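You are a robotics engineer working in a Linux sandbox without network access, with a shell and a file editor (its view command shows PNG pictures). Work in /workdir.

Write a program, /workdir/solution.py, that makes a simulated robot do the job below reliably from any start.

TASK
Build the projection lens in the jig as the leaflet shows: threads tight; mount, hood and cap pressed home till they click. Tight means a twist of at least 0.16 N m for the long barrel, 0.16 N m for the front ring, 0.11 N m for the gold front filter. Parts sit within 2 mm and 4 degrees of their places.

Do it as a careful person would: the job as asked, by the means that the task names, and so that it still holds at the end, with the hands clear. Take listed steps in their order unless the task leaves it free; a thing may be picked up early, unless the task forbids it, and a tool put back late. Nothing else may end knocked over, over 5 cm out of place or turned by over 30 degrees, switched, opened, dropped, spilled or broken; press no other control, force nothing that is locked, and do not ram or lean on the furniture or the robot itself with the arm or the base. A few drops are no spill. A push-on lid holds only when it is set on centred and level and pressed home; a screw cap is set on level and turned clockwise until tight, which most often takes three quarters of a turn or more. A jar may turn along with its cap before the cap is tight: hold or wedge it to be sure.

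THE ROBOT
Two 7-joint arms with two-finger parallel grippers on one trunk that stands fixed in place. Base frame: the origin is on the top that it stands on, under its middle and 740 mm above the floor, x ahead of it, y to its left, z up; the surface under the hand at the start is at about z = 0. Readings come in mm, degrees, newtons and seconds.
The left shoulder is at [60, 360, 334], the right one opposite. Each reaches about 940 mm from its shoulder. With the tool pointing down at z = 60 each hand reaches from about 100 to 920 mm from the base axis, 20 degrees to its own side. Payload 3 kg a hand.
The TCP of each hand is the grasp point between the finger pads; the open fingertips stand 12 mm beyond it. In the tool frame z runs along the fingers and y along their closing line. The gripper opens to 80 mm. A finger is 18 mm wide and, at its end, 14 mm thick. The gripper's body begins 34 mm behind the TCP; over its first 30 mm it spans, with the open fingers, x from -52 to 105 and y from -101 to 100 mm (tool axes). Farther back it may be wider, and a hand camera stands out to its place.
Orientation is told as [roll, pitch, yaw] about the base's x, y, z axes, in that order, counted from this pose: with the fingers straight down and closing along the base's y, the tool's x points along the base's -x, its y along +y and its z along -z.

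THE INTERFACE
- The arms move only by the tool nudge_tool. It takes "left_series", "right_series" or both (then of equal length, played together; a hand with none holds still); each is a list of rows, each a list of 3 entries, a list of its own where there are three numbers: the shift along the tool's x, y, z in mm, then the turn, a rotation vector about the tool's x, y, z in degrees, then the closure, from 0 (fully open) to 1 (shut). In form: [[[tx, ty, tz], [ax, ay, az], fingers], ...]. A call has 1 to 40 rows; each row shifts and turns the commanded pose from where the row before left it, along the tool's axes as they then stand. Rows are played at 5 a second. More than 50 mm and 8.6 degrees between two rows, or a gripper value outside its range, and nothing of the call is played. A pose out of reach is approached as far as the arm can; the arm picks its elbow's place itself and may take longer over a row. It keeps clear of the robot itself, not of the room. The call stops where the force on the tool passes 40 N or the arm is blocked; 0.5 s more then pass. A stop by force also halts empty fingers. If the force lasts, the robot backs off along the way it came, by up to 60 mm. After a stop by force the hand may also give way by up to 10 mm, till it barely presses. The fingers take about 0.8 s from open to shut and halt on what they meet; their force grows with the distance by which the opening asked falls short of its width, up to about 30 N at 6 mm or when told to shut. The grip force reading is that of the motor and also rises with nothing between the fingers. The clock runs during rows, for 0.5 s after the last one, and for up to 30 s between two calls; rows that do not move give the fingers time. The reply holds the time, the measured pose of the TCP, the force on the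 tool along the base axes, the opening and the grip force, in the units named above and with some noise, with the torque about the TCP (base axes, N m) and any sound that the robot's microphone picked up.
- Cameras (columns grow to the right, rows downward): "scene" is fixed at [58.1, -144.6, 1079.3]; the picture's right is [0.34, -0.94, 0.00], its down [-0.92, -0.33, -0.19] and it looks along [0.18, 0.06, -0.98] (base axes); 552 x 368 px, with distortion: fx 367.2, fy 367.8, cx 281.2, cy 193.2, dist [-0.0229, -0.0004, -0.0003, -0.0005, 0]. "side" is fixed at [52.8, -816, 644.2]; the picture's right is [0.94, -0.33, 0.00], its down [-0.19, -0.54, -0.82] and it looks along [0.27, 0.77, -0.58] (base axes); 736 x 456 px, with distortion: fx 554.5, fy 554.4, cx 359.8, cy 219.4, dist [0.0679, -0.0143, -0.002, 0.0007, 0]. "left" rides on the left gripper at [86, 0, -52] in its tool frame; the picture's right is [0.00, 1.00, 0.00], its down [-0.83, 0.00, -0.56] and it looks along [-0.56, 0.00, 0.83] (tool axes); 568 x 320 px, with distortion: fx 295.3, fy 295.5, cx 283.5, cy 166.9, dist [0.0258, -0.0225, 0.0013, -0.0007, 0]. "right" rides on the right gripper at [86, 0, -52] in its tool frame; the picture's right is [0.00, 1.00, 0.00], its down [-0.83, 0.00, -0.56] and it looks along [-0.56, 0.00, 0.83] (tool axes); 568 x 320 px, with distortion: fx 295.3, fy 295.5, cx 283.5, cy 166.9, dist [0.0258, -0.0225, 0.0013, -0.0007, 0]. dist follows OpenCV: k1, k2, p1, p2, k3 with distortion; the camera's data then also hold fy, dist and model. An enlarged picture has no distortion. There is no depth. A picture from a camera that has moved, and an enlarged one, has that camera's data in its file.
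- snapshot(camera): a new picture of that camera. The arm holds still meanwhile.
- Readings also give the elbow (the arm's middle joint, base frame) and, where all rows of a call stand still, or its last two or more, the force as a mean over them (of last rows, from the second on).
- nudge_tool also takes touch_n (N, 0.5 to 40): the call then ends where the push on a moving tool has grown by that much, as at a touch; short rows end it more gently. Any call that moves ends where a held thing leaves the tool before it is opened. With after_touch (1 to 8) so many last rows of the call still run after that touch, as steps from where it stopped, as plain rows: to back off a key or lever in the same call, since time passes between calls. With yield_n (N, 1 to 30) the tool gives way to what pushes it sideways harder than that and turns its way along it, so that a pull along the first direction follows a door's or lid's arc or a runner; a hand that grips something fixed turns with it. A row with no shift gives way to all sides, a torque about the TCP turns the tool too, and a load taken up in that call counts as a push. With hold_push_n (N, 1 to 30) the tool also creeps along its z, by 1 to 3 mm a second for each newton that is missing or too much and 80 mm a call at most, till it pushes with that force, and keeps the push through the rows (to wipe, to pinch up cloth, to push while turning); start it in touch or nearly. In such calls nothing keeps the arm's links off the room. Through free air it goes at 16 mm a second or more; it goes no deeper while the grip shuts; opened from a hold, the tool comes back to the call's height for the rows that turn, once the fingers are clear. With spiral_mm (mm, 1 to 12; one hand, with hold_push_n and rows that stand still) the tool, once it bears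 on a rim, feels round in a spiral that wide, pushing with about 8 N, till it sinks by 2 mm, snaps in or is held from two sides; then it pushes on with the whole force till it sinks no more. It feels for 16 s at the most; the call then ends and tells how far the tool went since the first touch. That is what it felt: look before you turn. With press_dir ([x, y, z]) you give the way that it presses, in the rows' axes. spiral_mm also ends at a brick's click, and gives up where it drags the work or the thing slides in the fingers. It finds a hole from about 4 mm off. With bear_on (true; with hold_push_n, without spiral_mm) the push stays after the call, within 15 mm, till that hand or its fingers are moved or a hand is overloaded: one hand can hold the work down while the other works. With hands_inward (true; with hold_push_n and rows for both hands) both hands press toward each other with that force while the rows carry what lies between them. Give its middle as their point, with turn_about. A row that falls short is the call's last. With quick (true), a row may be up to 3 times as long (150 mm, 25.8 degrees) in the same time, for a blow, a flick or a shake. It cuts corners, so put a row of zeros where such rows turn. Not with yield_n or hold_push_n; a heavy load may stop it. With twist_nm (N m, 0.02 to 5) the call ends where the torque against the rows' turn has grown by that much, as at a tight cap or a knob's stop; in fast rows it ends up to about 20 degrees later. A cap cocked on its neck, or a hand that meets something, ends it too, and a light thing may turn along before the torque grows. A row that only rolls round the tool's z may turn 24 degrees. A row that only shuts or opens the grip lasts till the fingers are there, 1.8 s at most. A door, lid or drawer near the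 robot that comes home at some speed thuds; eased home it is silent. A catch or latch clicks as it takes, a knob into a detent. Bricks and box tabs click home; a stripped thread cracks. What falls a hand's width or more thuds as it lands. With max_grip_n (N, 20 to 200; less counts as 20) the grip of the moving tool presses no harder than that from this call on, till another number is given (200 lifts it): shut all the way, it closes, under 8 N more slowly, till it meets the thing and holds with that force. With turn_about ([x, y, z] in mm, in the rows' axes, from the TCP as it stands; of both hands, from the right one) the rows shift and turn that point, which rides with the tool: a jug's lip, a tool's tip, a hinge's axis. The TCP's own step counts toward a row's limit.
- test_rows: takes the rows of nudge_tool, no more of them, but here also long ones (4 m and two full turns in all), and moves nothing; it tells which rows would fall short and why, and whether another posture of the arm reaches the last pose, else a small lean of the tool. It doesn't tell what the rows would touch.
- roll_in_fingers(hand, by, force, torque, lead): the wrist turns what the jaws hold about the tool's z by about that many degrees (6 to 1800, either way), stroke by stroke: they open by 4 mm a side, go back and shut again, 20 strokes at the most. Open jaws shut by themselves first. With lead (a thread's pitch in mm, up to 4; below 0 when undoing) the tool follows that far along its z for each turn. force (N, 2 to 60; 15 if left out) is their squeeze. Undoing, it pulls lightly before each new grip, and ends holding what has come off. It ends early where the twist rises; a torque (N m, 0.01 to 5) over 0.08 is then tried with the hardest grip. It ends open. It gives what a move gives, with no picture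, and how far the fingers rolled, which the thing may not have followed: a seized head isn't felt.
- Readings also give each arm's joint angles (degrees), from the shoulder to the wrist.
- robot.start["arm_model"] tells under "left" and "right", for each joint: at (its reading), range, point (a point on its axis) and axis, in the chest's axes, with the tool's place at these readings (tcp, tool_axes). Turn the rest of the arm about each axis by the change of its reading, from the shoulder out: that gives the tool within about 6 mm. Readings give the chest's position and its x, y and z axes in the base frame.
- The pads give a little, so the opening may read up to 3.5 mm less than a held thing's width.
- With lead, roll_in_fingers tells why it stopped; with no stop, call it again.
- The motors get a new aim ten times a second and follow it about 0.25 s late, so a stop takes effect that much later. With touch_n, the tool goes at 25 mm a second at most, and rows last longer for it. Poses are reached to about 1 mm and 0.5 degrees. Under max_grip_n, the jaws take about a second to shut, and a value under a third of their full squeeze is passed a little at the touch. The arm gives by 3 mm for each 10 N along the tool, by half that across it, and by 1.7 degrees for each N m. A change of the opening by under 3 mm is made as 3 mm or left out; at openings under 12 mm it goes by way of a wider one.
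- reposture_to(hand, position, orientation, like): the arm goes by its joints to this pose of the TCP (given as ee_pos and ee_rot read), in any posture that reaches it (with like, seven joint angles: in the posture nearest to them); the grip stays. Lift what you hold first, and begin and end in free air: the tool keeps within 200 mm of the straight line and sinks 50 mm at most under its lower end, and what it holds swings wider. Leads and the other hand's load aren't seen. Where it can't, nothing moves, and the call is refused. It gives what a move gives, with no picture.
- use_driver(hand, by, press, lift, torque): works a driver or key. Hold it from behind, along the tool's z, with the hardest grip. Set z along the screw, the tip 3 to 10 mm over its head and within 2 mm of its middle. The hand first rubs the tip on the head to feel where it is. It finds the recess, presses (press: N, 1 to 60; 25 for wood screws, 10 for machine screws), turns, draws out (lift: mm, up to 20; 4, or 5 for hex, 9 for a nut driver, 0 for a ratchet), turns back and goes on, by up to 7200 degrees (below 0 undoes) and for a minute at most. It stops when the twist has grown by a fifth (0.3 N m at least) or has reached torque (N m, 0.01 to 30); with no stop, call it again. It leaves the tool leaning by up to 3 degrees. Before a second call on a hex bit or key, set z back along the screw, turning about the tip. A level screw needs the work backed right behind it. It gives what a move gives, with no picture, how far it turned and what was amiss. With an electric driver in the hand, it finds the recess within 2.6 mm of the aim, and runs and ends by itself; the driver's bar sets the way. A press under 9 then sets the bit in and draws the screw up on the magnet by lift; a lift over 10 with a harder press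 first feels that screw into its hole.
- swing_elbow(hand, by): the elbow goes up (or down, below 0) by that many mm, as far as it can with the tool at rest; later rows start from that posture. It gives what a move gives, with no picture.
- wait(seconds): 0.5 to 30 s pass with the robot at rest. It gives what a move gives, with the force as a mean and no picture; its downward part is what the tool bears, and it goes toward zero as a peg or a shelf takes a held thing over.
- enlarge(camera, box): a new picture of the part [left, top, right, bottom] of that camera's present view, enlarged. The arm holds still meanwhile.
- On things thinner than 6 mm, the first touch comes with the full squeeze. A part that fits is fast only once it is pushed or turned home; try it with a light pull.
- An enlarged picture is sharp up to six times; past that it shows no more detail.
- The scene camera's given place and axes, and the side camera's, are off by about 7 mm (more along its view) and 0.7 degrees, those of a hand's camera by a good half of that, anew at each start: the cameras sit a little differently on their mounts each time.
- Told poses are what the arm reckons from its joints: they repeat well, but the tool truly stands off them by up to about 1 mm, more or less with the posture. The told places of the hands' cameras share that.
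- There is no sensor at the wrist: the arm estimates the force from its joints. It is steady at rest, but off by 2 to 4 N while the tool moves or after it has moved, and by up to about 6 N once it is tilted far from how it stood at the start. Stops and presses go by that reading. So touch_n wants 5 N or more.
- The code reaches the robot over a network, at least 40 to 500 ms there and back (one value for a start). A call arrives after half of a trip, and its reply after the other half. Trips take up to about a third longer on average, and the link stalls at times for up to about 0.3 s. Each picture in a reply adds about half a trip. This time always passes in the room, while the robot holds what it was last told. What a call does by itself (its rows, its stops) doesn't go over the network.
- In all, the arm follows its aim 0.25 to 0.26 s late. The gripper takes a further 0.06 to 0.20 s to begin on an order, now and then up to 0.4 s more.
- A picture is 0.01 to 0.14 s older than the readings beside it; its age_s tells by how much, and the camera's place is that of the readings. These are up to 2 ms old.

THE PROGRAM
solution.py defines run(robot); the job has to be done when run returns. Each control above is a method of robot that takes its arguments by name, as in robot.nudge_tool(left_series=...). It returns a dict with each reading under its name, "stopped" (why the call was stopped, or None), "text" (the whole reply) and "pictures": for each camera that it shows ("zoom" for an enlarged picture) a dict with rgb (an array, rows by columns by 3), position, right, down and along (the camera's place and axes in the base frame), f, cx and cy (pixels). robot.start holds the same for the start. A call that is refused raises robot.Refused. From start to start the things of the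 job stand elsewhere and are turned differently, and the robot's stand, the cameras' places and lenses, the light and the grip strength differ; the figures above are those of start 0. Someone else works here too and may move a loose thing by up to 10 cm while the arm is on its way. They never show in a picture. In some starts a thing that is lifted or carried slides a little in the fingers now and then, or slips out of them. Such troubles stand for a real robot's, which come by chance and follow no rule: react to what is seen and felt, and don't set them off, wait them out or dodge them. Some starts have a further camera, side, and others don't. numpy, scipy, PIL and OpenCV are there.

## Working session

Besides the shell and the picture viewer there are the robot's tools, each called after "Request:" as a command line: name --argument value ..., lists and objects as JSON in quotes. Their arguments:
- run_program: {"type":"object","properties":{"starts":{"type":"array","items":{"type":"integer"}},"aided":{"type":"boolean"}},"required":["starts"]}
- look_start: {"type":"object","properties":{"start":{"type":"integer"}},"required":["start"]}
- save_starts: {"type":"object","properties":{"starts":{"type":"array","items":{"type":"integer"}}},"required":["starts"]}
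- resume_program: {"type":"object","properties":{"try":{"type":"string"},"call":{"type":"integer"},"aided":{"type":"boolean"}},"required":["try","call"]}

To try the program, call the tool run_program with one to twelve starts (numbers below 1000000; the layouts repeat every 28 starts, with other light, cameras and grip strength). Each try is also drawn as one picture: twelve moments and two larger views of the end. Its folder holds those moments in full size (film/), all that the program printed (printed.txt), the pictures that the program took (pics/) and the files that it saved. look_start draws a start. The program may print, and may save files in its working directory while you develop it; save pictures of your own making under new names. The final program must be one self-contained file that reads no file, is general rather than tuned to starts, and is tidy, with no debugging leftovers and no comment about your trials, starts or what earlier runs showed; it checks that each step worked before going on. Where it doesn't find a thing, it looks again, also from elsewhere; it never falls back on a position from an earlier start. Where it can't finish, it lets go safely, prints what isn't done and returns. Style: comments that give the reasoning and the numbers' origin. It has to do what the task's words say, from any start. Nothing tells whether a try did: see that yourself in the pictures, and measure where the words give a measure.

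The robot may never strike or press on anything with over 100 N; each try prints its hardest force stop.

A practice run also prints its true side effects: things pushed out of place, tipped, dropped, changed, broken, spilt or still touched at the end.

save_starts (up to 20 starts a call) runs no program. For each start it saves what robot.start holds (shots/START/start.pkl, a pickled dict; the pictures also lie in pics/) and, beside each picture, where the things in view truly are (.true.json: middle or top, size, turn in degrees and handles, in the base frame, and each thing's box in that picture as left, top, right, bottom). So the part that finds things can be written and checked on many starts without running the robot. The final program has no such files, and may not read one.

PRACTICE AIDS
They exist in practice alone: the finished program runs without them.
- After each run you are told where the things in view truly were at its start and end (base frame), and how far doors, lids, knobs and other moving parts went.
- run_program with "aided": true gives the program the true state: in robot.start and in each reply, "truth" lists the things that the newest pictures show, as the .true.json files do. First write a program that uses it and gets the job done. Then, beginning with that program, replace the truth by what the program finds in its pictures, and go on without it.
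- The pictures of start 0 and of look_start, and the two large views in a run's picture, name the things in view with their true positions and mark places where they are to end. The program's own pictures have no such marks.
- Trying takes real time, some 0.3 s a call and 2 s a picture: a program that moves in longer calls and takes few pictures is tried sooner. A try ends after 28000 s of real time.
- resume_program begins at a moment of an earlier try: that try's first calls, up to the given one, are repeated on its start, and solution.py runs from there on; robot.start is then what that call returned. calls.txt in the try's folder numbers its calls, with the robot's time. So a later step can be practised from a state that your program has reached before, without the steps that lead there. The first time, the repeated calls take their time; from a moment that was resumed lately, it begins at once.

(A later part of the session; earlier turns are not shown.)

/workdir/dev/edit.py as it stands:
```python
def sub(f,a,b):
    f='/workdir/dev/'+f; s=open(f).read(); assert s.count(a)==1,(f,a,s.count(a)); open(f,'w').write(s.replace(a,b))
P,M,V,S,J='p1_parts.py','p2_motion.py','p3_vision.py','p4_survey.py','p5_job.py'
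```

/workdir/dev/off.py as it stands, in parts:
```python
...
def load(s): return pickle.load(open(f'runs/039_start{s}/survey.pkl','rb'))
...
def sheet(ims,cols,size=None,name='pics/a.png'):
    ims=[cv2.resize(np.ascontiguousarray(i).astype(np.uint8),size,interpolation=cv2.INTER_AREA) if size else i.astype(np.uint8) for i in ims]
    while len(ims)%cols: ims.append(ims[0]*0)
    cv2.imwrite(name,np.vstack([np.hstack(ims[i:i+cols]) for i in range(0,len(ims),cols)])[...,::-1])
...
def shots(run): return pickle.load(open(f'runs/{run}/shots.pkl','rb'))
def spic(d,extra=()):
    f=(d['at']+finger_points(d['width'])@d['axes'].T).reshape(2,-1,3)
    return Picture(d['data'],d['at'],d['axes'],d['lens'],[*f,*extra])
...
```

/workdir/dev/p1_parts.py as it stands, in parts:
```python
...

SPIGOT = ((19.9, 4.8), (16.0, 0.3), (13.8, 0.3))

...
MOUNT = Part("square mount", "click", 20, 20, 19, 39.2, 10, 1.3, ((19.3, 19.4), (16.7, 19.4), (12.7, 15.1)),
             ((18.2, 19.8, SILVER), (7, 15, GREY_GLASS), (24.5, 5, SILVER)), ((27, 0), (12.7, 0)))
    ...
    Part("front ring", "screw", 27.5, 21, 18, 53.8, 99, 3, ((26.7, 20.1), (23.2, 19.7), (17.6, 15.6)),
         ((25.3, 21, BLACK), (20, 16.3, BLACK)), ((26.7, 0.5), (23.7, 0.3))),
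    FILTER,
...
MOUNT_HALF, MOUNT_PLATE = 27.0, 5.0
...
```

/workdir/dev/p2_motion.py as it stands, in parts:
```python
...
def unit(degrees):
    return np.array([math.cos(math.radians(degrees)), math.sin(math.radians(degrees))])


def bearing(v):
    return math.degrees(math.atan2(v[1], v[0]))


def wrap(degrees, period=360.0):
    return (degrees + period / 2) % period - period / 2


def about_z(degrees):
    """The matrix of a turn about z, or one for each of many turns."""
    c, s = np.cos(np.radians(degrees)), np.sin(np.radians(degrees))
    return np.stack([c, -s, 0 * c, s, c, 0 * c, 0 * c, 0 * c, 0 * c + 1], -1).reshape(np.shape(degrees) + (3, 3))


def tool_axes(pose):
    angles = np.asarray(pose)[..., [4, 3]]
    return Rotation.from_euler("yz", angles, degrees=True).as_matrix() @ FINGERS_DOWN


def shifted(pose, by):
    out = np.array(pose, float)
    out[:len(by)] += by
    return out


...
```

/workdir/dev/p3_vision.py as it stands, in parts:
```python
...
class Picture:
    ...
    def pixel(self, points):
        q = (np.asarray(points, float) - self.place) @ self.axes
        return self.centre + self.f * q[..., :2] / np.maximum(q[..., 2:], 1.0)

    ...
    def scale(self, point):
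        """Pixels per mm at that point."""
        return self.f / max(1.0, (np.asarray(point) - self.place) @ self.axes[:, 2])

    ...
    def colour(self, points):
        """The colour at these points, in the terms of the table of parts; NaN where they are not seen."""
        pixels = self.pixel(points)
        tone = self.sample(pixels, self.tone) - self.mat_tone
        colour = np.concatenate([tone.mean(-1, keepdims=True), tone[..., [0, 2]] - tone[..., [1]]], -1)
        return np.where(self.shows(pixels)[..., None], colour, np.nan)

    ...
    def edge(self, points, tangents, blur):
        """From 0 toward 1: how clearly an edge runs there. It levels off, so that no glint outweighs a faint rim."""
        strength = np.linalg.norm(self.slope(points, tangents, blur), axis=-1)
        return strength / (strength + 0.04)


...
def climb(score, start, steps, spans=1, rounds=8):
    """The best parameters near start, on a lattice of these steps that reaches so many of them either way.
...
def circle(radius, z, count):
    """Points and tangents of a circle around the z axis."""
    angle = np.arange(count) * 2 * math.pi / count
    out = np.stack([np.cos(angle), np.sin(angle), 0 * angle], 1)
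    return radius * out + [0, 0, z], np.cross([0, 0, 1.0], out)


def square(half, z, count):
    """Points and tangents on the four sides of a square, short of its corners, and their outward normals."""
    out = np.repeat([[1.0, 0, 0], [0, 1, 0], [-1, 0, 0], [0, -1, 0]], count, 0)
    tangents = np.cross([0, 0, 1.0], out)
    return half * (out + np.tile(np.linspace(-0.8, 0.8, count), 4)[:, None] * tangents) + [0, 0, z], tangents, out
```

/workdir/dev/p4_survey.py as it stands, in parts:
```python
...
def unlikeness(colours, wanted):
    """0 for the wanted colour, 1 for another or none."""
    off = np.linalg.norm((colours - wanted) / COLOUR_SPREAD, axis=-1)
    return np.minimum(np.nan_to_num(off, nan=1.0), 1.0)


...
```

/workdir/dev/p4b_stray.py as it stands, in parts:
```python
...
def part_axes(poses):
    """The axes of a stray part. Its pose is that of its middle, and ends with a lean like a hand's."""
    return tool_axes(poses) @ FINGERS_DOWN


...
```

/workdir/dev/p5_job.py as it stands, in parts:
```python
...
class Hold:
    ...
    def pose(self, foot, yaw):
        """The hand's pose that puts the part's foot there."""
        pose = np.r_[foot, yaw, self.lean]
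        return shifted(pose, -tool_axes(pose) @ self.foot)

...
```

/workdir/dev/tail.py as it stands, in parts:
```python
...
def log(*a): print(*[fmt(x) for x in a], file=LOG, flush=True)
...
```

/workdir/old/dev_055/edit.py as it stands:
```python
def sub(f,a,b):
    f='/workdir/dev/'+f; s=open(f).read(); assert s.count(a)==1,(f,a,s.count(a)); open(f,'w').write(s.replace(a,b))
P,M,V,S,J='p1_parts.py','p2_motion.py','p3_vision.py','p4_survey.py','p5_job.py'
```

View /workdir/pics/a.png

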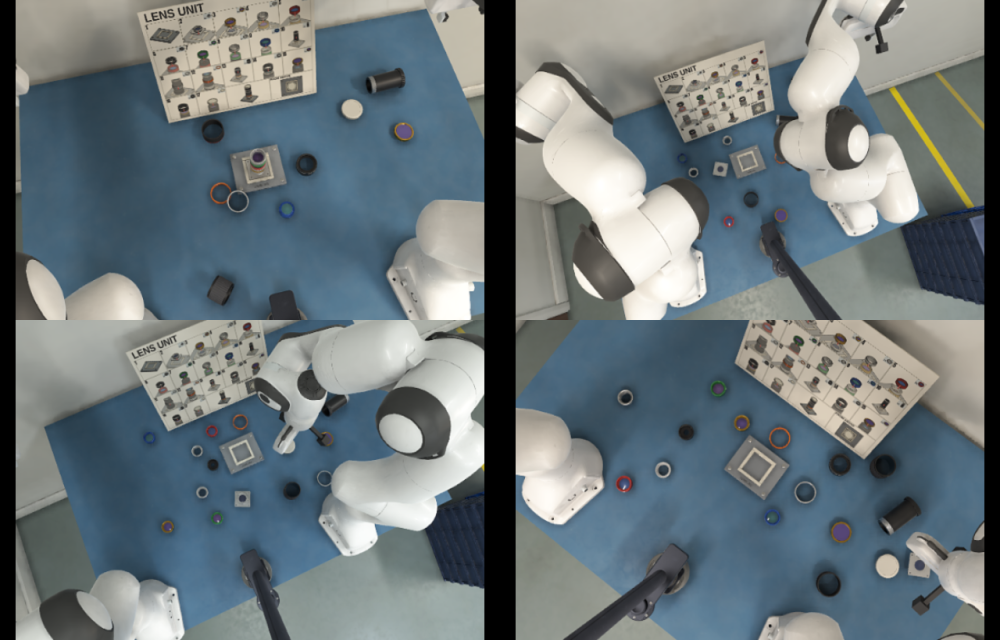

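```bash
cd /workdir; head -c 400 runs/055_start207/calls.txt; echo; for s in 206 207 211; do echo "== $s"; grep -v "test:" runs/055_start$s/log.txt | grep -B16 -m1 "was stopped: out of reach" | grep "#\|< approach" | sed "s/^ *//; s/ T (.*) w/ w/; s/, / /g; s/ F \[[^]]*\]//" | cut -c1-120; done; python3 - <<'E'
import pickle,numpy as np
st=pickle.load(open('shots/0/start.pkl','rb')); m=st['arm_model']['left']
for k,v in m.items(): print(k,np.round(v,2).tolist())
E
grep -h "test:" runs/055_start203/log.txt | cut -c1-130 | sed 's/row [0-9, ]*(row [0-9]*//; s/[0-9.]* mm.*//' | sort | uniq -c | sort -rn | head -5
```

```text
1 2.9 s nudge_tool
2 5.3 s nudge_tool
3 6.4 s nudge_tool
4 8.1 s nudge_tool
5 8.2 s enlarge
6 9.7 s nudge_tool
7 9.8 s enlarge
8 12.2 s nudge_tool
9 12.2 s enlarge
10 14.0 s nudge_tool
11 14.0 s enlarge
12 17.5 s nudge_tool
13 18.6 s nudge_tool
14 20.2 s nudge_tool
15 20.2 s enlarge
16 21.8 s nudge_tool
17 21.9 s enlarge
18 24.2 s nudge_tool
19 24.3 s enlarge
20 26.1 s nudge_tool
21 26.1 s enlarge
== 206
#153 t212 r nudg 25  [389.5 -264.3 52.5] [-0.1 -23.9 58.1] w 73.00    
< approach (R [397.0 -251.0 18.0 58.0 -24.0])
#154 t213 r nudg 2  [392.2 -259.4 40.5] [0.0 -23.9 58.0] w 73.00    
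#155 t216 r nudg 10 {'touch_n': 10.0} [397.4 -250.9 18.1] [0.0 -23.9 58.1] w 73.00    
#156 t218 r nudg 2  [397.5 -251.0 18.2] [0.0 -23.9 58.0] w 0.00    
#157 t220 r nudg 2  [397.5 -251.0 18.1] [0.0 -23.9 58.0] w 73.70    
#158 t221 r nudg 3  [388.9 -263.3 51.3] [0.0 -23.9 58.1] w 73.70    
#160 t229 r nudg 22  [345.8 -284.7 100.8] [0.0 0.0 -60.3] w 79.80    
#163 t234 r nudg 19  [345.9 -285.2 101.3] [0.0 -0.1 29.8] w 79.80    
#201 t248 r nudg 14  [346.5 -284.5 155.3] [-0.1 -0.5 29.9] w 79.80    SHORT
#212 t253 r nudg 13  [346.6 -284.8 156.6] [-0.1 -0.5 29.9] w 79.80    SHORT
== 207
#240 t237 l nudg 11 {'touch_n': 10.0} [379.1 407.5 16.7] [0.4 52.0 -9.8] w 55.00    
#241 t238 l nudg 2  [379.3 407.5 16.8] [0.5 52.0 -9.7] w 39.00    
#242 t239 l nudg 3  [380.0 407.3 47.0] [0.4 52.0 -9.8] w 39.00    
#244 t244 l nudg 17  [391.5 418.8 47.3] [0.0 -27.9 -35.7] w 39.00    
#245 t246 l nudg 10 {'touch_n': 10.0} [392.1 418.7 29.5] [-0.1 -27.9 -35.7] w 39.00    
#246 t249 l nudg 10 {'touch_n': 5.0} [392.1 418.7 21.5] [0.0 -27.9 -35.8] w 39.00   stopped in row 10 (left hand): the f
#247 t250 l nudg 2  [392.1 418.7 21.4] [0.0 -27.9 -35.8] w 55.00    
#248 t251 l nudg 3  [377.0 430.0 55.3] [-0.1 -27.9 -35.8] w 55.00    
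#250 t256 l nudg 21  [413.7 402.7 97.8] [-0.1 0.1 81.9] w 80.00    
#253 t260 l nudg 16  [413.7 402.7 97.4] [0.1 0.1 -8.2] w 80.00    
#285 t263 l nudg 11  [412.6 402.3 126.4] [0.4 -0.4 -8.3] w 80.00    SHORT
== 211
#163 t200 r nudg 12 {'touch_n': 10.0} [201.8 18.6 20.3] [0.2 51.8 105.2] w 55.00    
#164 t202 r nudg 2  [201.9 18.5 20.4] [0.2 51.8 105.2] w 39.10    
#165 t203 r nudg 3  [202.0 18.0 50.1] [0.2 51.9 105.2] w 39.10    
#167 t209 r nudg 25  [414.5 -485.9 54.2] [-0.1 -32.0 26.6] w 39.10    
#168 t212 r nudg 9 {'touch_n': 10.0} [414.5 -485.8 36.3] [-0.1 -32.1 26.6] w 39.10    
#169 t213 r nudg 10 {'touch_n': 5.0} [414.4 -485.9 35.0] [-0.1 -32.1 26.5] w 39.10   stopped in row 3 (right hand): the 
#170 t214 r nudg 2  [414.4 -485.8 34.9] [-0.1 -32.1 26.6] w 55.00    
#171 t216 r nudg 4  [394.4 -495.9 69.4] [-0.1 -32.0 26.5] w 55.00    
#173 t222 r nudg 23  [390.3 -489.1 95.9] [0.1 0.3 -96.3] w 80.00    
#176 t227 r nudg 16  [390.2 -488.7 95.6] [0.1 0.3 -6.3] w 80.00    
#208 t236 r nudg 11  [388.7 -488.6 128.6] [0.0 -0.4 -6.3] w 80.00    SHORT
at [2.19, -7.68, 15.32, 137.86, 2.67, 49.63, 15.61]
range [[-164.0, 164.0], [-99.0, 99.0], [-164.0, 164.0], [6.0, 174.0], [-164.0, 164.0], [-33.0, 179.0], [-209.0, 119.0]]
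point [[60.0, 360.0, 0.0], [60.0, 360.0, 0.0], [17.8, 361.6, 313.2], [95.8, 336.8, 323.8], [427.7, 239.8, 137.6], [427.7, 239.8, 137.6], [512.4, 216.1, 30.5]]
axis [[0.0, 0.0, -1.0], [0.04, 1.0, 0.0], [0.13, -0.01, -0.99], [0.3, 0.95, 0.04], [-0.73, 0.21, 0.65], [0.27, 0.96, -0.0], [0.0, -0.0, 1.0]]
    212       test: right hand would fall short: : the arm would meet the other arm; short by 
     25       test: left hand would fall short: : the arm would meet the robot's body; short by 
     20       test: right hand would fall short: : joint 1 at its end (1 is at the shoulder); short by 69.0 
     19       test: right hand would fall short: : the arm would meet the robot's body; short by 
     11       test: right hand would fall short: : joint 6 at its end (1 is at the shoulder); short by Traceback (most recent call last):
  File "<stdin>", line 3, in <module>
    return _wrapfunc(a, 'round', decimals=decimals, out=out)
    return _wrapit(obj, method, *args, **kwds)
    result = getattr(arr, method)(*args, **kwds)
numpy._core._exceptions._UFuncOutputCastingError: Cannot cast ufunc 'multiply' output from dtype('float64') to dtype('bool') with casting rule 'same_kind'
```

```bash
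cd /workdir; cat > dev/t36.py <<'E'
import sys,re; sys.path.insert(0,'/workdir/dev')
from off import *
def bend(base,poses):
    poses=np.atleast_2d(poses); along=tool_axes(poses)[:,:,2]
    out=poses[:,:2]-207*along[:,:2]-base; r=np.linalg.norm(out,axis=1); out/=r[:,None]
    pitch=np.arctan2((along[:,:2]*out).sum(1),-along[:,2])        # outward positive
    lat=np.degrees(np.arcsin(along[:,1]*out[:,0]-along[:,0]*out[:,1]))
    wr=r-88*np.cos(pitch); wz=poses[:,2]-207*along[:,2]-88*np.sin(pitch)-334
    d=np.hypot(wr,wz)
    el=np.arctan2(-wz,wr)+np.arccos(np.clip((393**2+d*d-326**2)/(2*393*d),-1,1))
    return 90-np.degrees(el)-12-np.degrees(pitch),lat
if __name__=='__main__':
  print(bend(np.array([60,360.]),np.array([512.5,216.2,264.5,0,0])))
  pat=re.compile(r'#(\d+) t\d+ ([lr]) nudg.*?\[([-\d., ]+)\] \[([-\d., ]+)\] F')
  for f in sorted(glob.glob('runs/05[2-5]*/log.txt')):
    rows=[]
    for line in open(f):
        m=pat.search(line)
        if m:
            p=list(map(float,m[3].split(','))); r=list(map(float,m[4].split(',')))
            if abs(r[1])>5:
                a,b=bend(np.array([60,360. if m[2]=='l' else -360]),np.array(p+[r[2],r[1]])); rows.append((a[0],b[0],int(m[1])))
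    neg=[x for x in rows if x[0]<3]
    if neg:
        g=[];last=-99
        for a,b,n in neg:
            if n-last>6: g.append([a,b,n])
            elif a<g[-1][0]: g[-1][:2]=a,b
            last=n
        print(f[5:17],' '.join('%d:(%d,%d)'%(n,a,b) for a,b,n in g[:12]),'STUCK' if 'joint 5, 6' in open(f).read() else '')
E
python3 dev/t36.py
```

```text
(array([49.75835221]), array([0.]))
052_start121 610:(-65,0) 
052_start122 370:(-66,0) 
052_start125 844:(-46,-41) 
052_start126 374:(-19,-38) 466:(-65,0) 
052_start128 254:(-22,0) 704:(-61,0) 
052_start129 361:(-32,-40) 
052_start130 758:(-36,42) 1390:(-21,0) STUCK
053_start140 579:(-21,-38) 
053_start151 535:(-21,0) 567:(-33,-41) 
053_start152 412:(-50,0) 
053_start155 485:(-46,41) 1022:(-2,31) 1031:(-62,0) 
053_start160 313:(-53,0) 
053_start162 382:(-29,-40) 
053_start163 325:(-34,41) 658:(-45,-46) 
053_start164 650:(-12,0) 
054_start169 523:(-62,0) 
054_start171 561:(-58,0) 
054_start172 624:(-52,0) 
054_start173 487:(-25,39) STUCK
054_start179 318:(-35,-41) 
054_start180 325:(-55,0) 
054_start184 269:(-22,0) 607:(-61,0) 
054_start186 1138:(-22,0) 
054_start193 331:(-62,0) 1152:(-37,-30) 
054_start194 416:(-61,0) 
055_start201 155:(-6,-17) 179:(-3,-20) 203:(-4,-20) 227:(-10,-16) 265:(-20,17) 289:(-25,-13) 306:(-16,20) 505:(-25,-39) 
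055_start202 156:(-2,-21) 174:(-20,7) 198:(-6,-20) 222:(-3,-21) 260:(-6,31) 284:(-25,0) 
055_start203 162:(-65,-29) 186:(-39,-45) 219:(-65,-20) 249:(-15,-19) 308:(-25,-20) 
055_start204 1336:(-3,21) 1360:(-5,20) 
055_start205 193:(-55,0) 433:(-12,0) STUCK
055_start206 153:(-28,18) STUCK
055_start207 208:(2,3) 244:(-30,-23) STUCK
055_start208 159:(-24,14) 422:(-3,-23) 445:(-15,-22) 679:(-48,0) 
055_start209 165:(-19,3) 202:(-25,3) 233:(-21,3) 253:(-19,3) 273:(-22,-12) 303:(-19,-23) 321:(-19,-15) 345:(-16,-17) 525:(-27,0) 593:(-4,-22) 
055_start210 172:(-54,0) 190:(-24,-20) 214:(-13,-23) 238:(-13,-23) 299:(-8,-22) 323:(-3,-23) 347:(-14,-20) 527:(-2,-31) 564:(-7,-22) 796:(-49,0) 
055_start211 167:(-27,27) STUCK
055_start212 165:(-54,0) 183:(-38,-49) STUCK
```

```bash
cd /workdir; for r in 052_start130 054_start173; do echo == $r; grep -c "joint 5, 6" runs/$r/log.txt; grep -B5 -A7 -m1 "joint 5, 6" runs/$r/log.txt | sed "s/^ *//; s/ T (.*) w/ w/; s/, / /g; s/ F \[[^]]*\]//" | cut -c1-130; done; grep -h "test:" runs/05[2-4]*/log.txt | sed 's/.*(row [0-9]*: //; s/ (1 is.*//; s/; short.*//' | cut -c1-50 | sort | uniq -c | sort -rn | head -12
```

```text
== 052_start130
97
#762 t837 r nudg 4  [389.8 -436.3 116.6] [0.2 -47.1 36.6] w 62.90    
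> take <long barrel [422.0 -413.0 -0.3 36.7]>
> approach <long barrel [422.0 -413.0 -0.3 36.7]>
test: right hand would fall short: row 2 3 4 (row 2: joint 5 7 at its end (1 is at the shoulder); short by 8.0 mm
test: right hand would fall short: row 3 4 5 (row 3: joint 5 7 at its end (1 is at the shoulder); short by 0.0 mm
test: right hand would fall short: row 2 3 (row 2: joint 5 6 7 at its end (1 is at the shoulder); short by 6.0 mm
test: right hand would fall short: row 3 4 5 (row 3: joint 5 6 7 at its end (1 is at the shoulder); short by 1.0
test: right hand would fall short: row 2 3 4 (row 2: joint 5 6 at its end (1 is at the shoulder); short by 16.0 m
test: right hand would fall short: row 3 4 5 6 (row 3: joint 5 6 at its end (1 is at the shoulder); short by 0.0
test: right hand would fall short: row 2 3 (row 2: joint 5 6 at its end (1 is at the shoulder); short by 32.0 mm a
test: right hand would fall short: row 3 4 5 (row 3: joint 5 6 at its end (1 is at the shoulder); short by 1.0 mm
test: right hand would fall short: row 1 2 3 (row 1: joint 5 6 at its end (1 is at the shoulder); short by 50.0 m
test: right hand would fall short: row 1 2 3 4 5 (row 1: joint 5 6 at its end (1 is at the shoulder); short by 
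== 054_start173
60
#489 t534 r nudg 10 {'touch_n': 5.0} [523.7 -571.3 76.5] [-0.1 -47.1 20.7] w 46.80    
#490 t536 r nudg 2  [523.7 -571.3 76.5] [-0.1 -47.1 20.7] w 62.70    
#491 t537 r nudg 4  [485.5 -584.7 111.9] [-0.2 -47.1 20.8] w 62.70    
> take <long barrel [524.0 -571.0 -0.1 20.6]>
> approach <long barrel [524.0 -571.0 -0.1 20.6]>
test: right hand would fall short: row 2 3 4 (row 2: joint 5 6 7 at its end (1 is at the shoulder); short by 16.
test: right hand would fall short: row 3 4 5 6 (row 3: joint 5 6 at its end (1 is at the shoulder); short by 0.0
test: right hand would fall short: row 2 3 4 (row 2: joint 6 at its end (1 is at the shoulder); short by 18.0 mm a
test: right hand would fall short: row 3 4 5 6 (row 3: joint 6 at its end (1 is at the shoulder); short by 0.0 mm
test: right hand would fall short: row 2 3 4 (row 2: joint 5 6 at its end (1 is at the shoulder); short by 25.0 m
test: right hand would fall short: row 3 4 5 6 (row 3: joint 5 6 at its end (1 is at the shoulder); short by 1.0
test: right hand would fall short: row 2 3 4 (row 2: joint 5 6 at its end (1 is at the shoulder); short by 37.0 m
test: right hand would fall short: row 3 4 5 6 (row 3: joint 5 6 at its end (1 is at the shoulder); short by 2.0
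   7685 the arm would meet the other arm
   1395 the arm would meet the robot's body
    258 joint 1 at its end
    151 joint 5, 6 at its end
    143 joint 1, 7 at its end
     83 joint 3, 7 at its end
     31 joint 6, 7 at its end
     20 joint 4 at its end
     15 joint 7 at its end
      6 the arm is stretched
      6 joint 5, 6, 7 at its end
      6 joint 1, 6, 7 at its end
```

```bash
cd /workdir; cat > dev/t37.py <<'E'
import sys; sys.path.insert(0,'/workdir/dev')
from off import *
def cases(runs='055'):
    out=[]
    for f in sorted(glob.glob(f'runs/{runs}_start*/cases.pkl')):
        for i,c in enumerate(pickle.load(open(f,'rb'))): c['id']=f[14:17]+'.%d'%i; out.append(c)
    return out
def pics(c,key='close'): return [spic(d,c['screens']) for d in c[key]]
def crop(p,pt,half=42,n=200):
    q=p.pixel(pt); s=p.scale(pt)*half; M=np.array([[n/2/s,0,n/2-q[0]*n/2/s],[0,n/2/s,n/2-q[1]*n/2/s]]); return cv2.warpAffine(p.rgb,M,(n,n)),M
if __name__=='__main__':
    C=cases(); print(len(C)); ims=[]; seen=set()
    for c in C:
        t=c['truth']; key=(c['part'],round(t['tilt']/30))
        if t['tilt']>30 and key not in seen and c['close']:
            seen.add(key); P=pics(c)
            for p in P[:2]:
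                im,_=crop(p,np.array(t['centre'],float),38,170); im=im.astype(np.uint8); cv2.putText(im,c['id']+' %d'%t['tilt'],(2,12),0,.45,(255,255,0)); ims.append(im)
    sheet(ims,6)
E
python3 dev/t37.py
```

```text
113
```

View /workdir/pics/a.png

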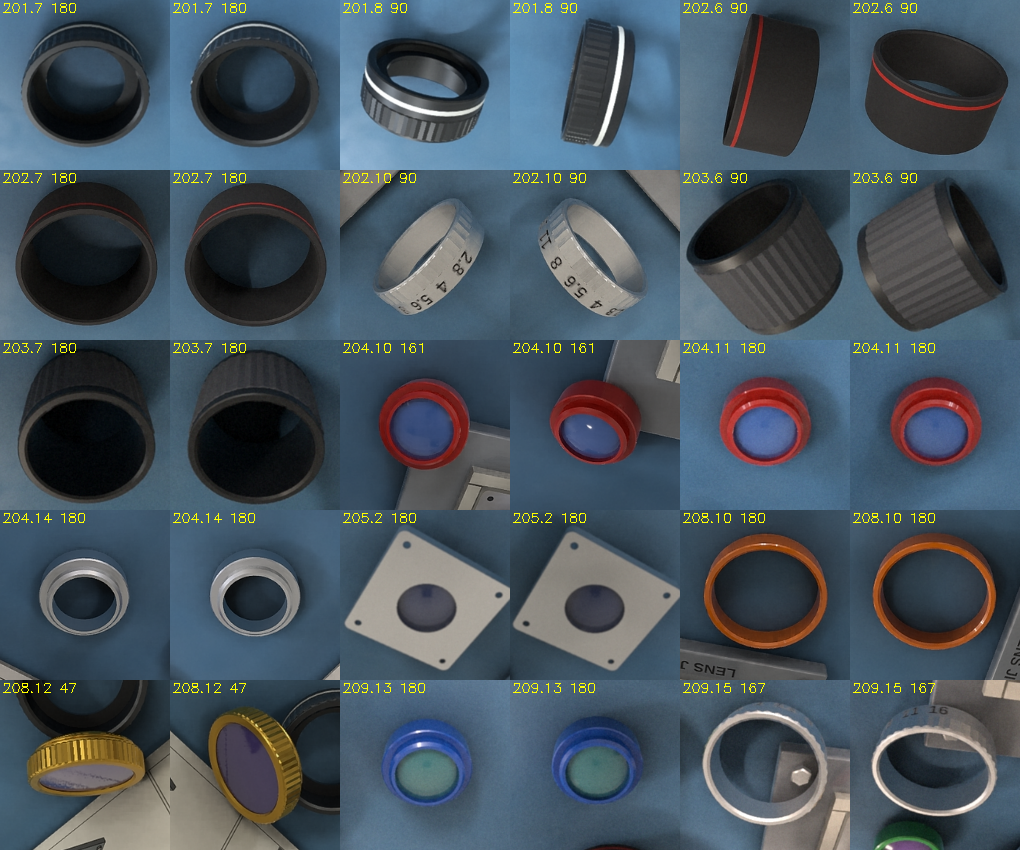

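```bash
cd /workdir; cat > dev/t38.py <<'E'
import sys; sys.path.insert(0,'/workdir/dev')
from t37 import *
C=cases()
def peaks(c,P,pose,part):
    A=part_axes(pose); rs=np.arange(5,31,.2); zs=np.arange(-2,part.height+2,.3); M=np.zeros((len(rs),len(zs)))
    u,t=circle(1,0,64)
    for i,r in enumerate(rs):
        pts=(u[None]*r+(zs-part.height/2)[:,None,None]*[0,0,1])@A.T+pose[:3]
        M[i]=np.mean([p.edge(pts,np.broadcast_to(t@A.T,pts.shape),1.0).mean(1) for p in P],0)
    pk=np.argwhere((M==ndimage.maximum_filter(M,7))&(M>.5))
    return ' '.join('(%.1f,%.1f:%.2f)'%(rs[i],zs[j],M[i,j]) for i,j in sorted(pk,key=lambda k:-M[tuple(k)])[:6])
for c in C:
    t=c['truth']
    if t['tilt']>150 and c['close']:
        part=PART[c['part']]; P=pics(c); pose=c['pose'].copy()
        if t['tilt']==180: pose[2]=part.height/2+c['jig'][2]
        print(c['id'],c['part'],t['tilt'],t['size'],peaks(c,P,pose,part))
E
python3 dev/t38.py
```

```text
201.7 front ring 180 [55.0, 55.0, 21.0] (23.8,1.6:0.81) (26.8,-0.2:0.75) (28.4,7.9:0.70) (17.8,13.3:0.68) (25.4,3.7:0.68) (25.0,-2.0:0.66)
202.7 lens hood 180 [59.0, 59.0, 28.0] (29.6,0.7:0.80) (26.2,0.4:0.75) (29.4,4.6:0.71) (28.4,29.8:0.67) (29.6,25.9:0.58) (29.2,27.4:0.57)
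203.7 focus ring 180 [56.0, 56.0, 44.0] (23.6,0.7:0.85) (27.2,-0.2:0.77) (28.2,1.6:0.75) (25.6,3.7:0.69) (27.2,4.9:0.69) (27.6,42.7:0.56)
204.10 red cell 161 [40.0, 40.0, 16.0] (13.8,-0.5:0.86) (19.8,4.6:0.83) (15.2,2.8:0.79) (16.4,4.6:0.75) (16.6,0.7:0.75) (16.2,6.4:0.74)
204.11 red cell 180 [40.0, 40.0, 16.0] (13.8,-0.8:0.87) (19.8,4.6:0.80) (15.2,3.7:0.78) (16.6,-0.2:0.74) (20.2,13.9:0.71) (18.2,8.5:0.67)
204.14 spacer ring 180 [40.0, 40.0, 14.0] (13.8,-1.1:0.92) (19.8,4.3:0.88) (13.0,7.0:0.75) (15.6,1.9:0.73) (12.0,5.2:0.72) (16.4,-0.2:0.72)
204.15 spacer ring 180 [40.0, 40.0, 14.0] 
205.2 square mount 180 [54.0, 54.0, 20.0] (12.6,-0.5:0.91) (11.4,2.2:0.72)
205.3 square mount 180 [54.0, 54.0, 20.0] (12.6,-0.5:0.91) (11.4,2.2:0.72)
205.4 square mount 180 [54.0, 54.0, 20.0] 
208.10 orange trim ring 180 [55.0, 55.0, 11.0] (23.6,0.4:0.86) (26.6,-0.5:0.85) (23.2,8.5:0.77) (25.2,3.1:0.75) (25.8,12.7:0.74) (27.6,6.1:0.73)
208.11 focus ring 180 [56.0, 56.0, 44.0] (23.6,0.7:0.86) (27.2,0.1:0.78) (27.4,4.6:0.72) (28.2,1.9:0.72) (27.8,3.1:0.71) (25.6,3.1:0.70)
209.13 blue cell 180 [40.0, 40.0, 16.0] (13.8,-0.2:0.82) (15.6,2.8:0.76) (12.6,2.8:0.75) (14.6,5.5:0.74) (15.0,4.3:0.74) (16.4,5.8:0.71)
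209.15 aperture ring 167 [55.0, 55.0, 16.0] (23.8,1.6:0.87) (27.0,1.0:0.85) (25.2,-1.4:0.74) (25.6,4.0:0.72) (23.2,14.5:0.64) (25.8,17.8:0.57)
209.16 aperture ring 167 [55.0, 55.0, 16.0] 
210.10 blue cell 180 [40.0, 40.0, 16.0] (13.6,-0.5:0.82) (15.6,2.5:0.76) (13.0,3.4:0.75) (12.4,2.2:0.75) (14.2,5.2:0.75) (16.4,0.4:0.70)
210.11 blue cell 180 [40.0, 40.0, 16.0] (13.8,-0.2:0.83) (15.6,2.8:0.77) (14.2,5.8:0.75) (12.6,2.5:0.74) (13.0,3.7:0.74) (16.4,0.7:0.71)
```

```bash
cd /workdir; python3 - <<'E'
exec(open('dev/edit.py').read())
sub(P,"SPIGOT = ((19.9, 4.8), (16.0, 0.3), (13.8, 0.3))","SPIGOT = ((19.9, 4.7), (16.4, 0.3), (13.8, 0))")
sub(P,"((26.7, 0.5), (23.7, 0.3))","((26.8, 0.3), (23.7, 1))")
s=open('dev/p4b_stray.py').read()
s+='''

def stray_shape(part, eye):
    """The edges that a camera at eye sees on a part, and points in its main colour, all counted from its middle."""
    under = part.under or tuple((radius, part.height - z) for radius, z in part.rims)
    facing, far = (part.rims, under) if eye[2] > 0 else (under, part.rims)
    side, slant = np.r_[unit(bearing(eye)), 0], abs(eye[2]) / np.linalg.norm(eye)
    # The third rim lies in a recess, and shows only from well in front.
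    edges = [circle(radius, z, 36) for radius, z in facing[:2 + (slant > 0.6)] if (part, radius) != (MOUNT, MOUNT_HALF)]
    face = circle(part.paint[0][0], facing[0][1], 12)[0][:12 * (slant > 0.4)]
    radius, ends = part.rims[0][0], (under[0][1], part.rims[0][1])
    wall = (radius * side @ about_z(np.linspace(-50, 50, 8)) + [0, 0, np.mean(ends)])[:8 * (slant < 0.85)]
    if part is MOUNT:
        edges.append(square(MOUNT_HALF, MOUNT_PLATE * (eye[2] > 0), 12)[:2])
    if slant < 0.85 and (part is not MOUNT or eye[2] > 0):
        points, tangents = circle(*far[0], 36)
        edges.append((points[points @ side > 4], tangents[points @ side > 4]))
        flanks = [radius * np.cross(side, [0, 0, way]) + [0, 0, z] for way in (-1, 1) for z in np.arange(ends[0] + 2, ends[1], 4)]
        edges.append((np.array(flanks), np.tile([0, 0, 1.0], (len(flanks), 1))))
    points, tangents = map(np.vstack, zip(*edges))
    return points - [0, 0, part.height / 2], tangents, np.vstack([face, wall]) - [0, 0, part.height / 2]


def shown_mean(edges):
    """The mean over the edges in view, for each pose. Hidden ones only count once they are many."""
    edges = np.concatenate(edges, -1)
    return edges.sum(-1) / np.maximum((edges > 0).sum(-1), 0.55 * edges.shape[-1])


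def blur_of(picture, place, mm):
    return max(1.0, round(2 * mm * picture.scale(place)) / 2)


def fit_stray(pictures, part, pose):
    """The misfit and the pose of a part that lies about so, from views from several sides."""
    for mm in (1.6, 0.7, 0.25):
        shapes = [stray_shape(part, (picture.place - pose[:3]) @ part_axes(pose)) for picture in pictures]

        def score(poses):
            axes = part_axes(poses).transpose(0, 2, 1)
            return shown_mean([picture.edge(points @ axes + poses[:, None, :3], tangents @ axes, blur_of(picture, pose[:3], 0.7 * mm))
                               for picture, (points, tangents, _) in zip(pictures, shapes)])
        # Where a round part lies nearly flat, its yaw tells little.
        turn = 3 if part is MOUNT else 3 / max(0.2, abs(math.sin(math.radians(pose[4]))))
        pose, clear = climb(score, pose, mm * np.array([1, 1, 1, turn, 3]), rounds=5)
    seen = np.vstack([picture.colour(points @ part_axes(pose).T + pose[:3]) for picture, (_, _, points) in zip(pictures, shapes)])
    off = unlikeness(seen, part.paint[0][2])[~np.isnan(seen[:, 0])]
    return 1 - clear + 0.5 * (np.median(off) if len(off) else 1), pose


def rims_in(pictures, part, place, reach):
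    """Poses of the clearest circles as wide as the part, within reach of the place and at any tilt."""
    radius, _ = part.rims[0]
    points, tangents = circle(radius, 0, 20)
    steps = np.arange(-reach, reach + 1, 3.5)
    grid = np.stack(np.meshgrid(steps, steps, (0, 6, 12, 18)), -1).reshape(-1, 3) + [*place[:2], 0]
    found = []
    for tilt, count in ((0, 1), (20, 7), (42, 12), (65, 14), (90, 16)):
        for yaw in np.arange(count) * 360 / count:
            axes = part_axes([0, 0, 0, yaw, tilt])
            middles = grid + [0, 0, radius * axes[:2, 2] @ unit(yaw) + (part.height - 4) * axes[2, 2]]
            rim = middles[:, None] + points @ axes.T
            scores = shown_mean([picture.edge(rim, tangents @ axes.T, blur_of(picture, place, 1.4)) for picture in pictures])
            found += [(scores[i], np.r_[middles[i], yaw, tilt]) for i in np.argsort(-scores)[:20]]
    return [pose for _, pose in sorted(found, key=lambda one: -one[0])]


def find_stray(pictures, part, place, reach, taken):
    """The least misfit of the part within reach of the place, and how it then lies. taken tells which places are not free."""
    fits, tried = [(math.inf, None)], []
    for rim in rims_in(pictures, part, place, reach):
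        axis = part_axes(rim)[:, 2]
        if len(tried) < 10 and not taken(rim[:2]) and all(math.dist(rim[:3], at) + 20 * math.dist(axis, way) > 12 for at, way in tried):
            tried.append((rim[:3], axis))
            ends = [(0, part.rims[0][1] - part.height / 2)] + [(180, part.height / 2 - z) for _, z in part.under[:1]]
            fits += [fit_stray(pictures, part, shifted(rim, np.r_[-out * axis, 0, flip])) for flip, out in ends]
    return fits
'''
open('dev/p4b_stray.py','w').write(s)
E
cat > dev/t39.py <<'E'
import sys; sys.path.insert(0,'/workdir/dev')
from t37 import *
from multiprocessing import Pool
cv2.setNumThreads(1)
C=[c for c in cases(sys.argv[2] if len(sys.argv)>2 else '05[5-9]') if c['close']]
key=sys.argv[1]
def valid(c):
    P=pics(c); return any(u['name']==c['truth']['name'] and u['centre']==c['truth']['centre'] for s in c['close'] for u in s['truth'] or []) and 'pose' in c and len(P)>=2
def one(i):
    c=C[i]; t=c['truth']; part=PART[c['part']]; ctr=np.array(t['centre'],float)
    if key not in c or not valid(c): return None
    P=pics(c,key); place=c[key][0]['around']; reach=14 if key=='close' else 95
    if np.abs(place-ctr)[:2].max()>reach: return None
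    t0=time.time(); f=sorted(find_stray(P,part,place,reach,lambda xy:False),key=lambda f:f[0])[:-1]
    def tl(p): return abs(wrap(p[4],360 if part.under else 180))
    tt=abs(wrap(t['tilt'],360 if part.under else 180))
    def good(p): return np.linalg.norm(p[:3]-ctr)<3.5 and abs(tl(p)-tt)<8
    m,p=f[0]; g=min([x[0] for x in f if good(x[1])]+[9]); b=min([x[0] for x in f if not good(x[1])]+[9])
    return c['id'],c['part'],t['tilt'],good(p),g,b,np.linalg.norm(p[:3]-ctr),tl(p),time.time()-t0
if __name__=='__main__':
    R=[r for r in Pool(os.cpu_count()).map(one,range(len(C)),1) if r]
    import collections; G=collections.defaultdict(list)
    for r in R:
        if r[3]: G[r[1],r[2]].append(r)
        else: print('BAD %s %s t%d %s true %.2f other %.2f err %.1f tilt %.0f %.0fs'%r)
    for k,v in sorted(G.items()): print(k,len(v),'true<=%.2f margin>=%.2f err<=%.1f'%(max(r[4] for r in v),min(r[5]-r[4] for r in v),max(r[6] for r in v)))
    print(len(R),'time',np.mean([r[-1] for r in R]))
E
nproc; export OMP_NUM_THREADS=1 OPENBLAS_NUM_THREADS=1; time python3 dev/t39.py close
```

```text
2
BAD 201.5 front ring t0 False true 0.29 other 0.27 err 0.3 tilt 180 5s
BAD 201.13 front ring t0 False true 0.28 other 0.28 err 0.7 tilt 179 5s
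('aperture ring', 0) 6 true<=0.15 margin>=0.62 err<=0.9
('aperture ring', 90) 3 true<=0.47 margin>=0.24 err<=1.5
('aperture ring', 167) 1 true<=0.28 margin>=0.64 err<=0.4
('aperture stop', 0) 11 true<=0.34 margin>=0.10 err<=1.2
('blue cell', 0) 5 true<=0.43 margin>=0.04 err<=0.9
('blue cell', 10) 1 true<=0.36 margin>=0.15 err<=0.8
('blue cell', 180) 3 true<=0.54 margin>=0.04 err<=0.9
('focus ring', 0) 4 true<=0.28 margin>=0.51 err<=1.3
('focus ring', 90) 2 true<=0.48 margin>=0.24 err<=0.9
('focus ring', 180) 2 true<=0.30 margin>=0.66 err<=0.6
('front ring', 0) 1 true<=0.30 margin>=0.01 err<=1.0
('front ring', 90) 1 true<=0.40 margin>=0.40 err<=0.2
('front ring', 180) 1 true<=0.27 margin>=0.16 err<=0.5
('gold front filter', 0) 2 true<=0.26 margin>=0.14 err<=0.9
('gold front filter', 47) 1 true<=0.25 margin>=0.16 err<=0.6
('green cell', 0) 6 true<=0.43 margin>=0.10 err<=0.9
('lens hood', 0) 1 true<=0.26 margin>=0.31 err<=0.4
('lens hood', 90) 1 true<=0.35 margin>=0.48 err<=0.8
('lens hood', 180) 1 true<=0.27 margin>=0.45 err<=0.9
('orange trim ring', 0) 3 true<=0.32 margin>=8.68 err<=1.1
('orange trim ring', 17) 2 true<=0.36 margin>=0.22 err<=0.7
('orange trim ring', 180) 1 true<=0.32 margin>=8.68 err<=0.5
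('red cell', 0) 6 true<=0.30 margin>=0.09 err<=1.0
('red cell', 161) 1 true<=0.41 margin>=0.08 err<=0.7
('red cell', 180) 1 true<=0.39 margin>=0.12 err<=0.5
('spacer ring', 0) 16 true<=0.26 margin>=0.14 err<=1.6
('spacer ring', 1) 1 true<=0.26 margin>=0.16 err<=1.1
('spacer ring', 180) 1 true<=0.23 margin>=0.07 err<=0.7
('square mount', 0) 3 true<=0.36 margin>=0.07 err<=1.0
('square mount', 180) 2 true<=0.38 margin>=0.25 err<=1.3
('white cap', 0) 14 true<=0.38 margin>=0.03 err<=1.1
106 time 4.145936720776108
real	3m42.112s
user	7m13.948s
sys	0m2.525s
```

```bash
cd /workdir; sed -i 's/((26.8, 0.3), (23.7, 1))/((26.8, 0.3), (23.7, 1), (17.8, 13.3))/' dev/p1_parts.py; sed -i 's/^key=sys.argv\[1\]/key=sys.argv[1]; C=[c for c in C if len(sys.argv)<4 or c["part"] in sys.argv[3]]/' dev/t39.py; export OMP_NUM_THREADS=1 OPENBLAS_NUM_THREADS=1; python3 dev/t39.py close 055 "front ring"; time python3 dev/t39.py wide
```

```text
('front ring', 0) 3 true<=0.30 margin>=0.11 err<=1.0
('front ring', 90) 1 true<=0.40 margin>=0.40 err<=0.2
('front ring', 180) 1 true<=0.30 margin>=0.13 err<=0.3
5 time 6.117124223709107
BAD 202.10 aperture ring t90 False true 0.47 other 0.45 err 62.4 tilt 84 13s
('aperture ring', 167) 1 true<=0.24 margin>=0.30 err<=1.0
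('blue cell', 10) 1 true<=0.35 margin>=0.08 err<=0.6
('orange trim ring', 17) 2 true<=0.49 margin>=0.12 err<=0.8
('orange trim ring', 180) 1 true<=0.60 margin>=0.01 err<=1.4
('red cell', 161) 1 true<=0.39 margin>=0.07 err<=2.0
('spacer ring', 1) 1 true<=0.22 margin>=0.06 err<=0.6
8 time 12.198774248361588
real	0m53.653s
user	1m35.807s
sys	0m1.672s
```

```bash
cd /workdir; python3 - <<'E'
exec(open('dev/off.py').read())
for s in (203,204,205,208,209):
    S=shots(f'055_start{s}'); n=[len(x['truth']) if x['truth'] is not None else -1 for x in S]
    k=max(i for i,v in enumerate(n) if v>0); print(s,len(S),'last truth at shot',k,'call',S[k]['n'],n[k-2:k+4], len(glob.glob(f'runs/055_start{s}/pics/*.png')))
E
grep -h "CASE\|> take <" runs/055_start20[12489]/log.txt | grep -A0 CASE | wc -l; for s in 204 209 210; do grep "> set_down\|CASE\|nudg 10 {'touch_n': 5\|stroke from" runs/055_start$s/log.txt | tail -12 | sed "s/^ *//; s/ F \[.*//; s/off jig.*//" | cut -c1-110 | grep -B2 "CASE.*tilt 0" | tail -6; done
```

```text
203 69 last truth at shot 49 call 942 [16, 16, 16, 0, 0, 0] 339
204 132 last truth at shot 127 call 1334 [16, 16, 16, 0, 0, 0] 284
205 24 last truth at shot 15 call 236 [16, 16, 16, 0, 0, 0] 320
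208 100 last truth at shot 95 call 875 [16, 16, 16, 0, 0, 0] 252
209 91 last truth at shot 86 call 651 [16, 16, 16, 0, 0, 0] 244
144
> set_down
#490 t780 r nudg 10 {'touch_n': 5.0} [503.1, -373.1, 22.8] [-0.1, 51.9, -45.9]
!! CASE red cell (522.00, -389.00, 8.00) tilt 0 
!! CASE aperture stop (310.00, -104.00, 7.00) tilt 0 
#533 t1009 l nudg 10 {'touch_n': 5.0} [348.7, 9.7, 23.1] [-0.1, -23.9, -50.3]
!! CASE spacer ring (349.00, 8.00, 7.00) tilt 0 
--
> set_down
#599 t1152 r nudg 10 {'touch_n': 5.0} [329.5, 94.3, 23.3] [-0.2, 52.0, 59.0]
!! CASE blue cell (346.00, 109.00, 8.00) tilt 0 
#738 t1219 r nudg 10 {'touch_n': 5.0} [372.8, 118.2, 16.0] [0.1, 18.3, 146.9]
!! CASE orange trim ring (372.00, 119.00, 6.00) tilt 0 
--
> set_down
#805 t1364 l nudg 10 {'touch_n': 5.0} [471.9, 192.6, 51.4] [0.2, -38.1, -22.2]
!! CASE focus ring (469.00, 189.00, 22.00) tilt 0 
```

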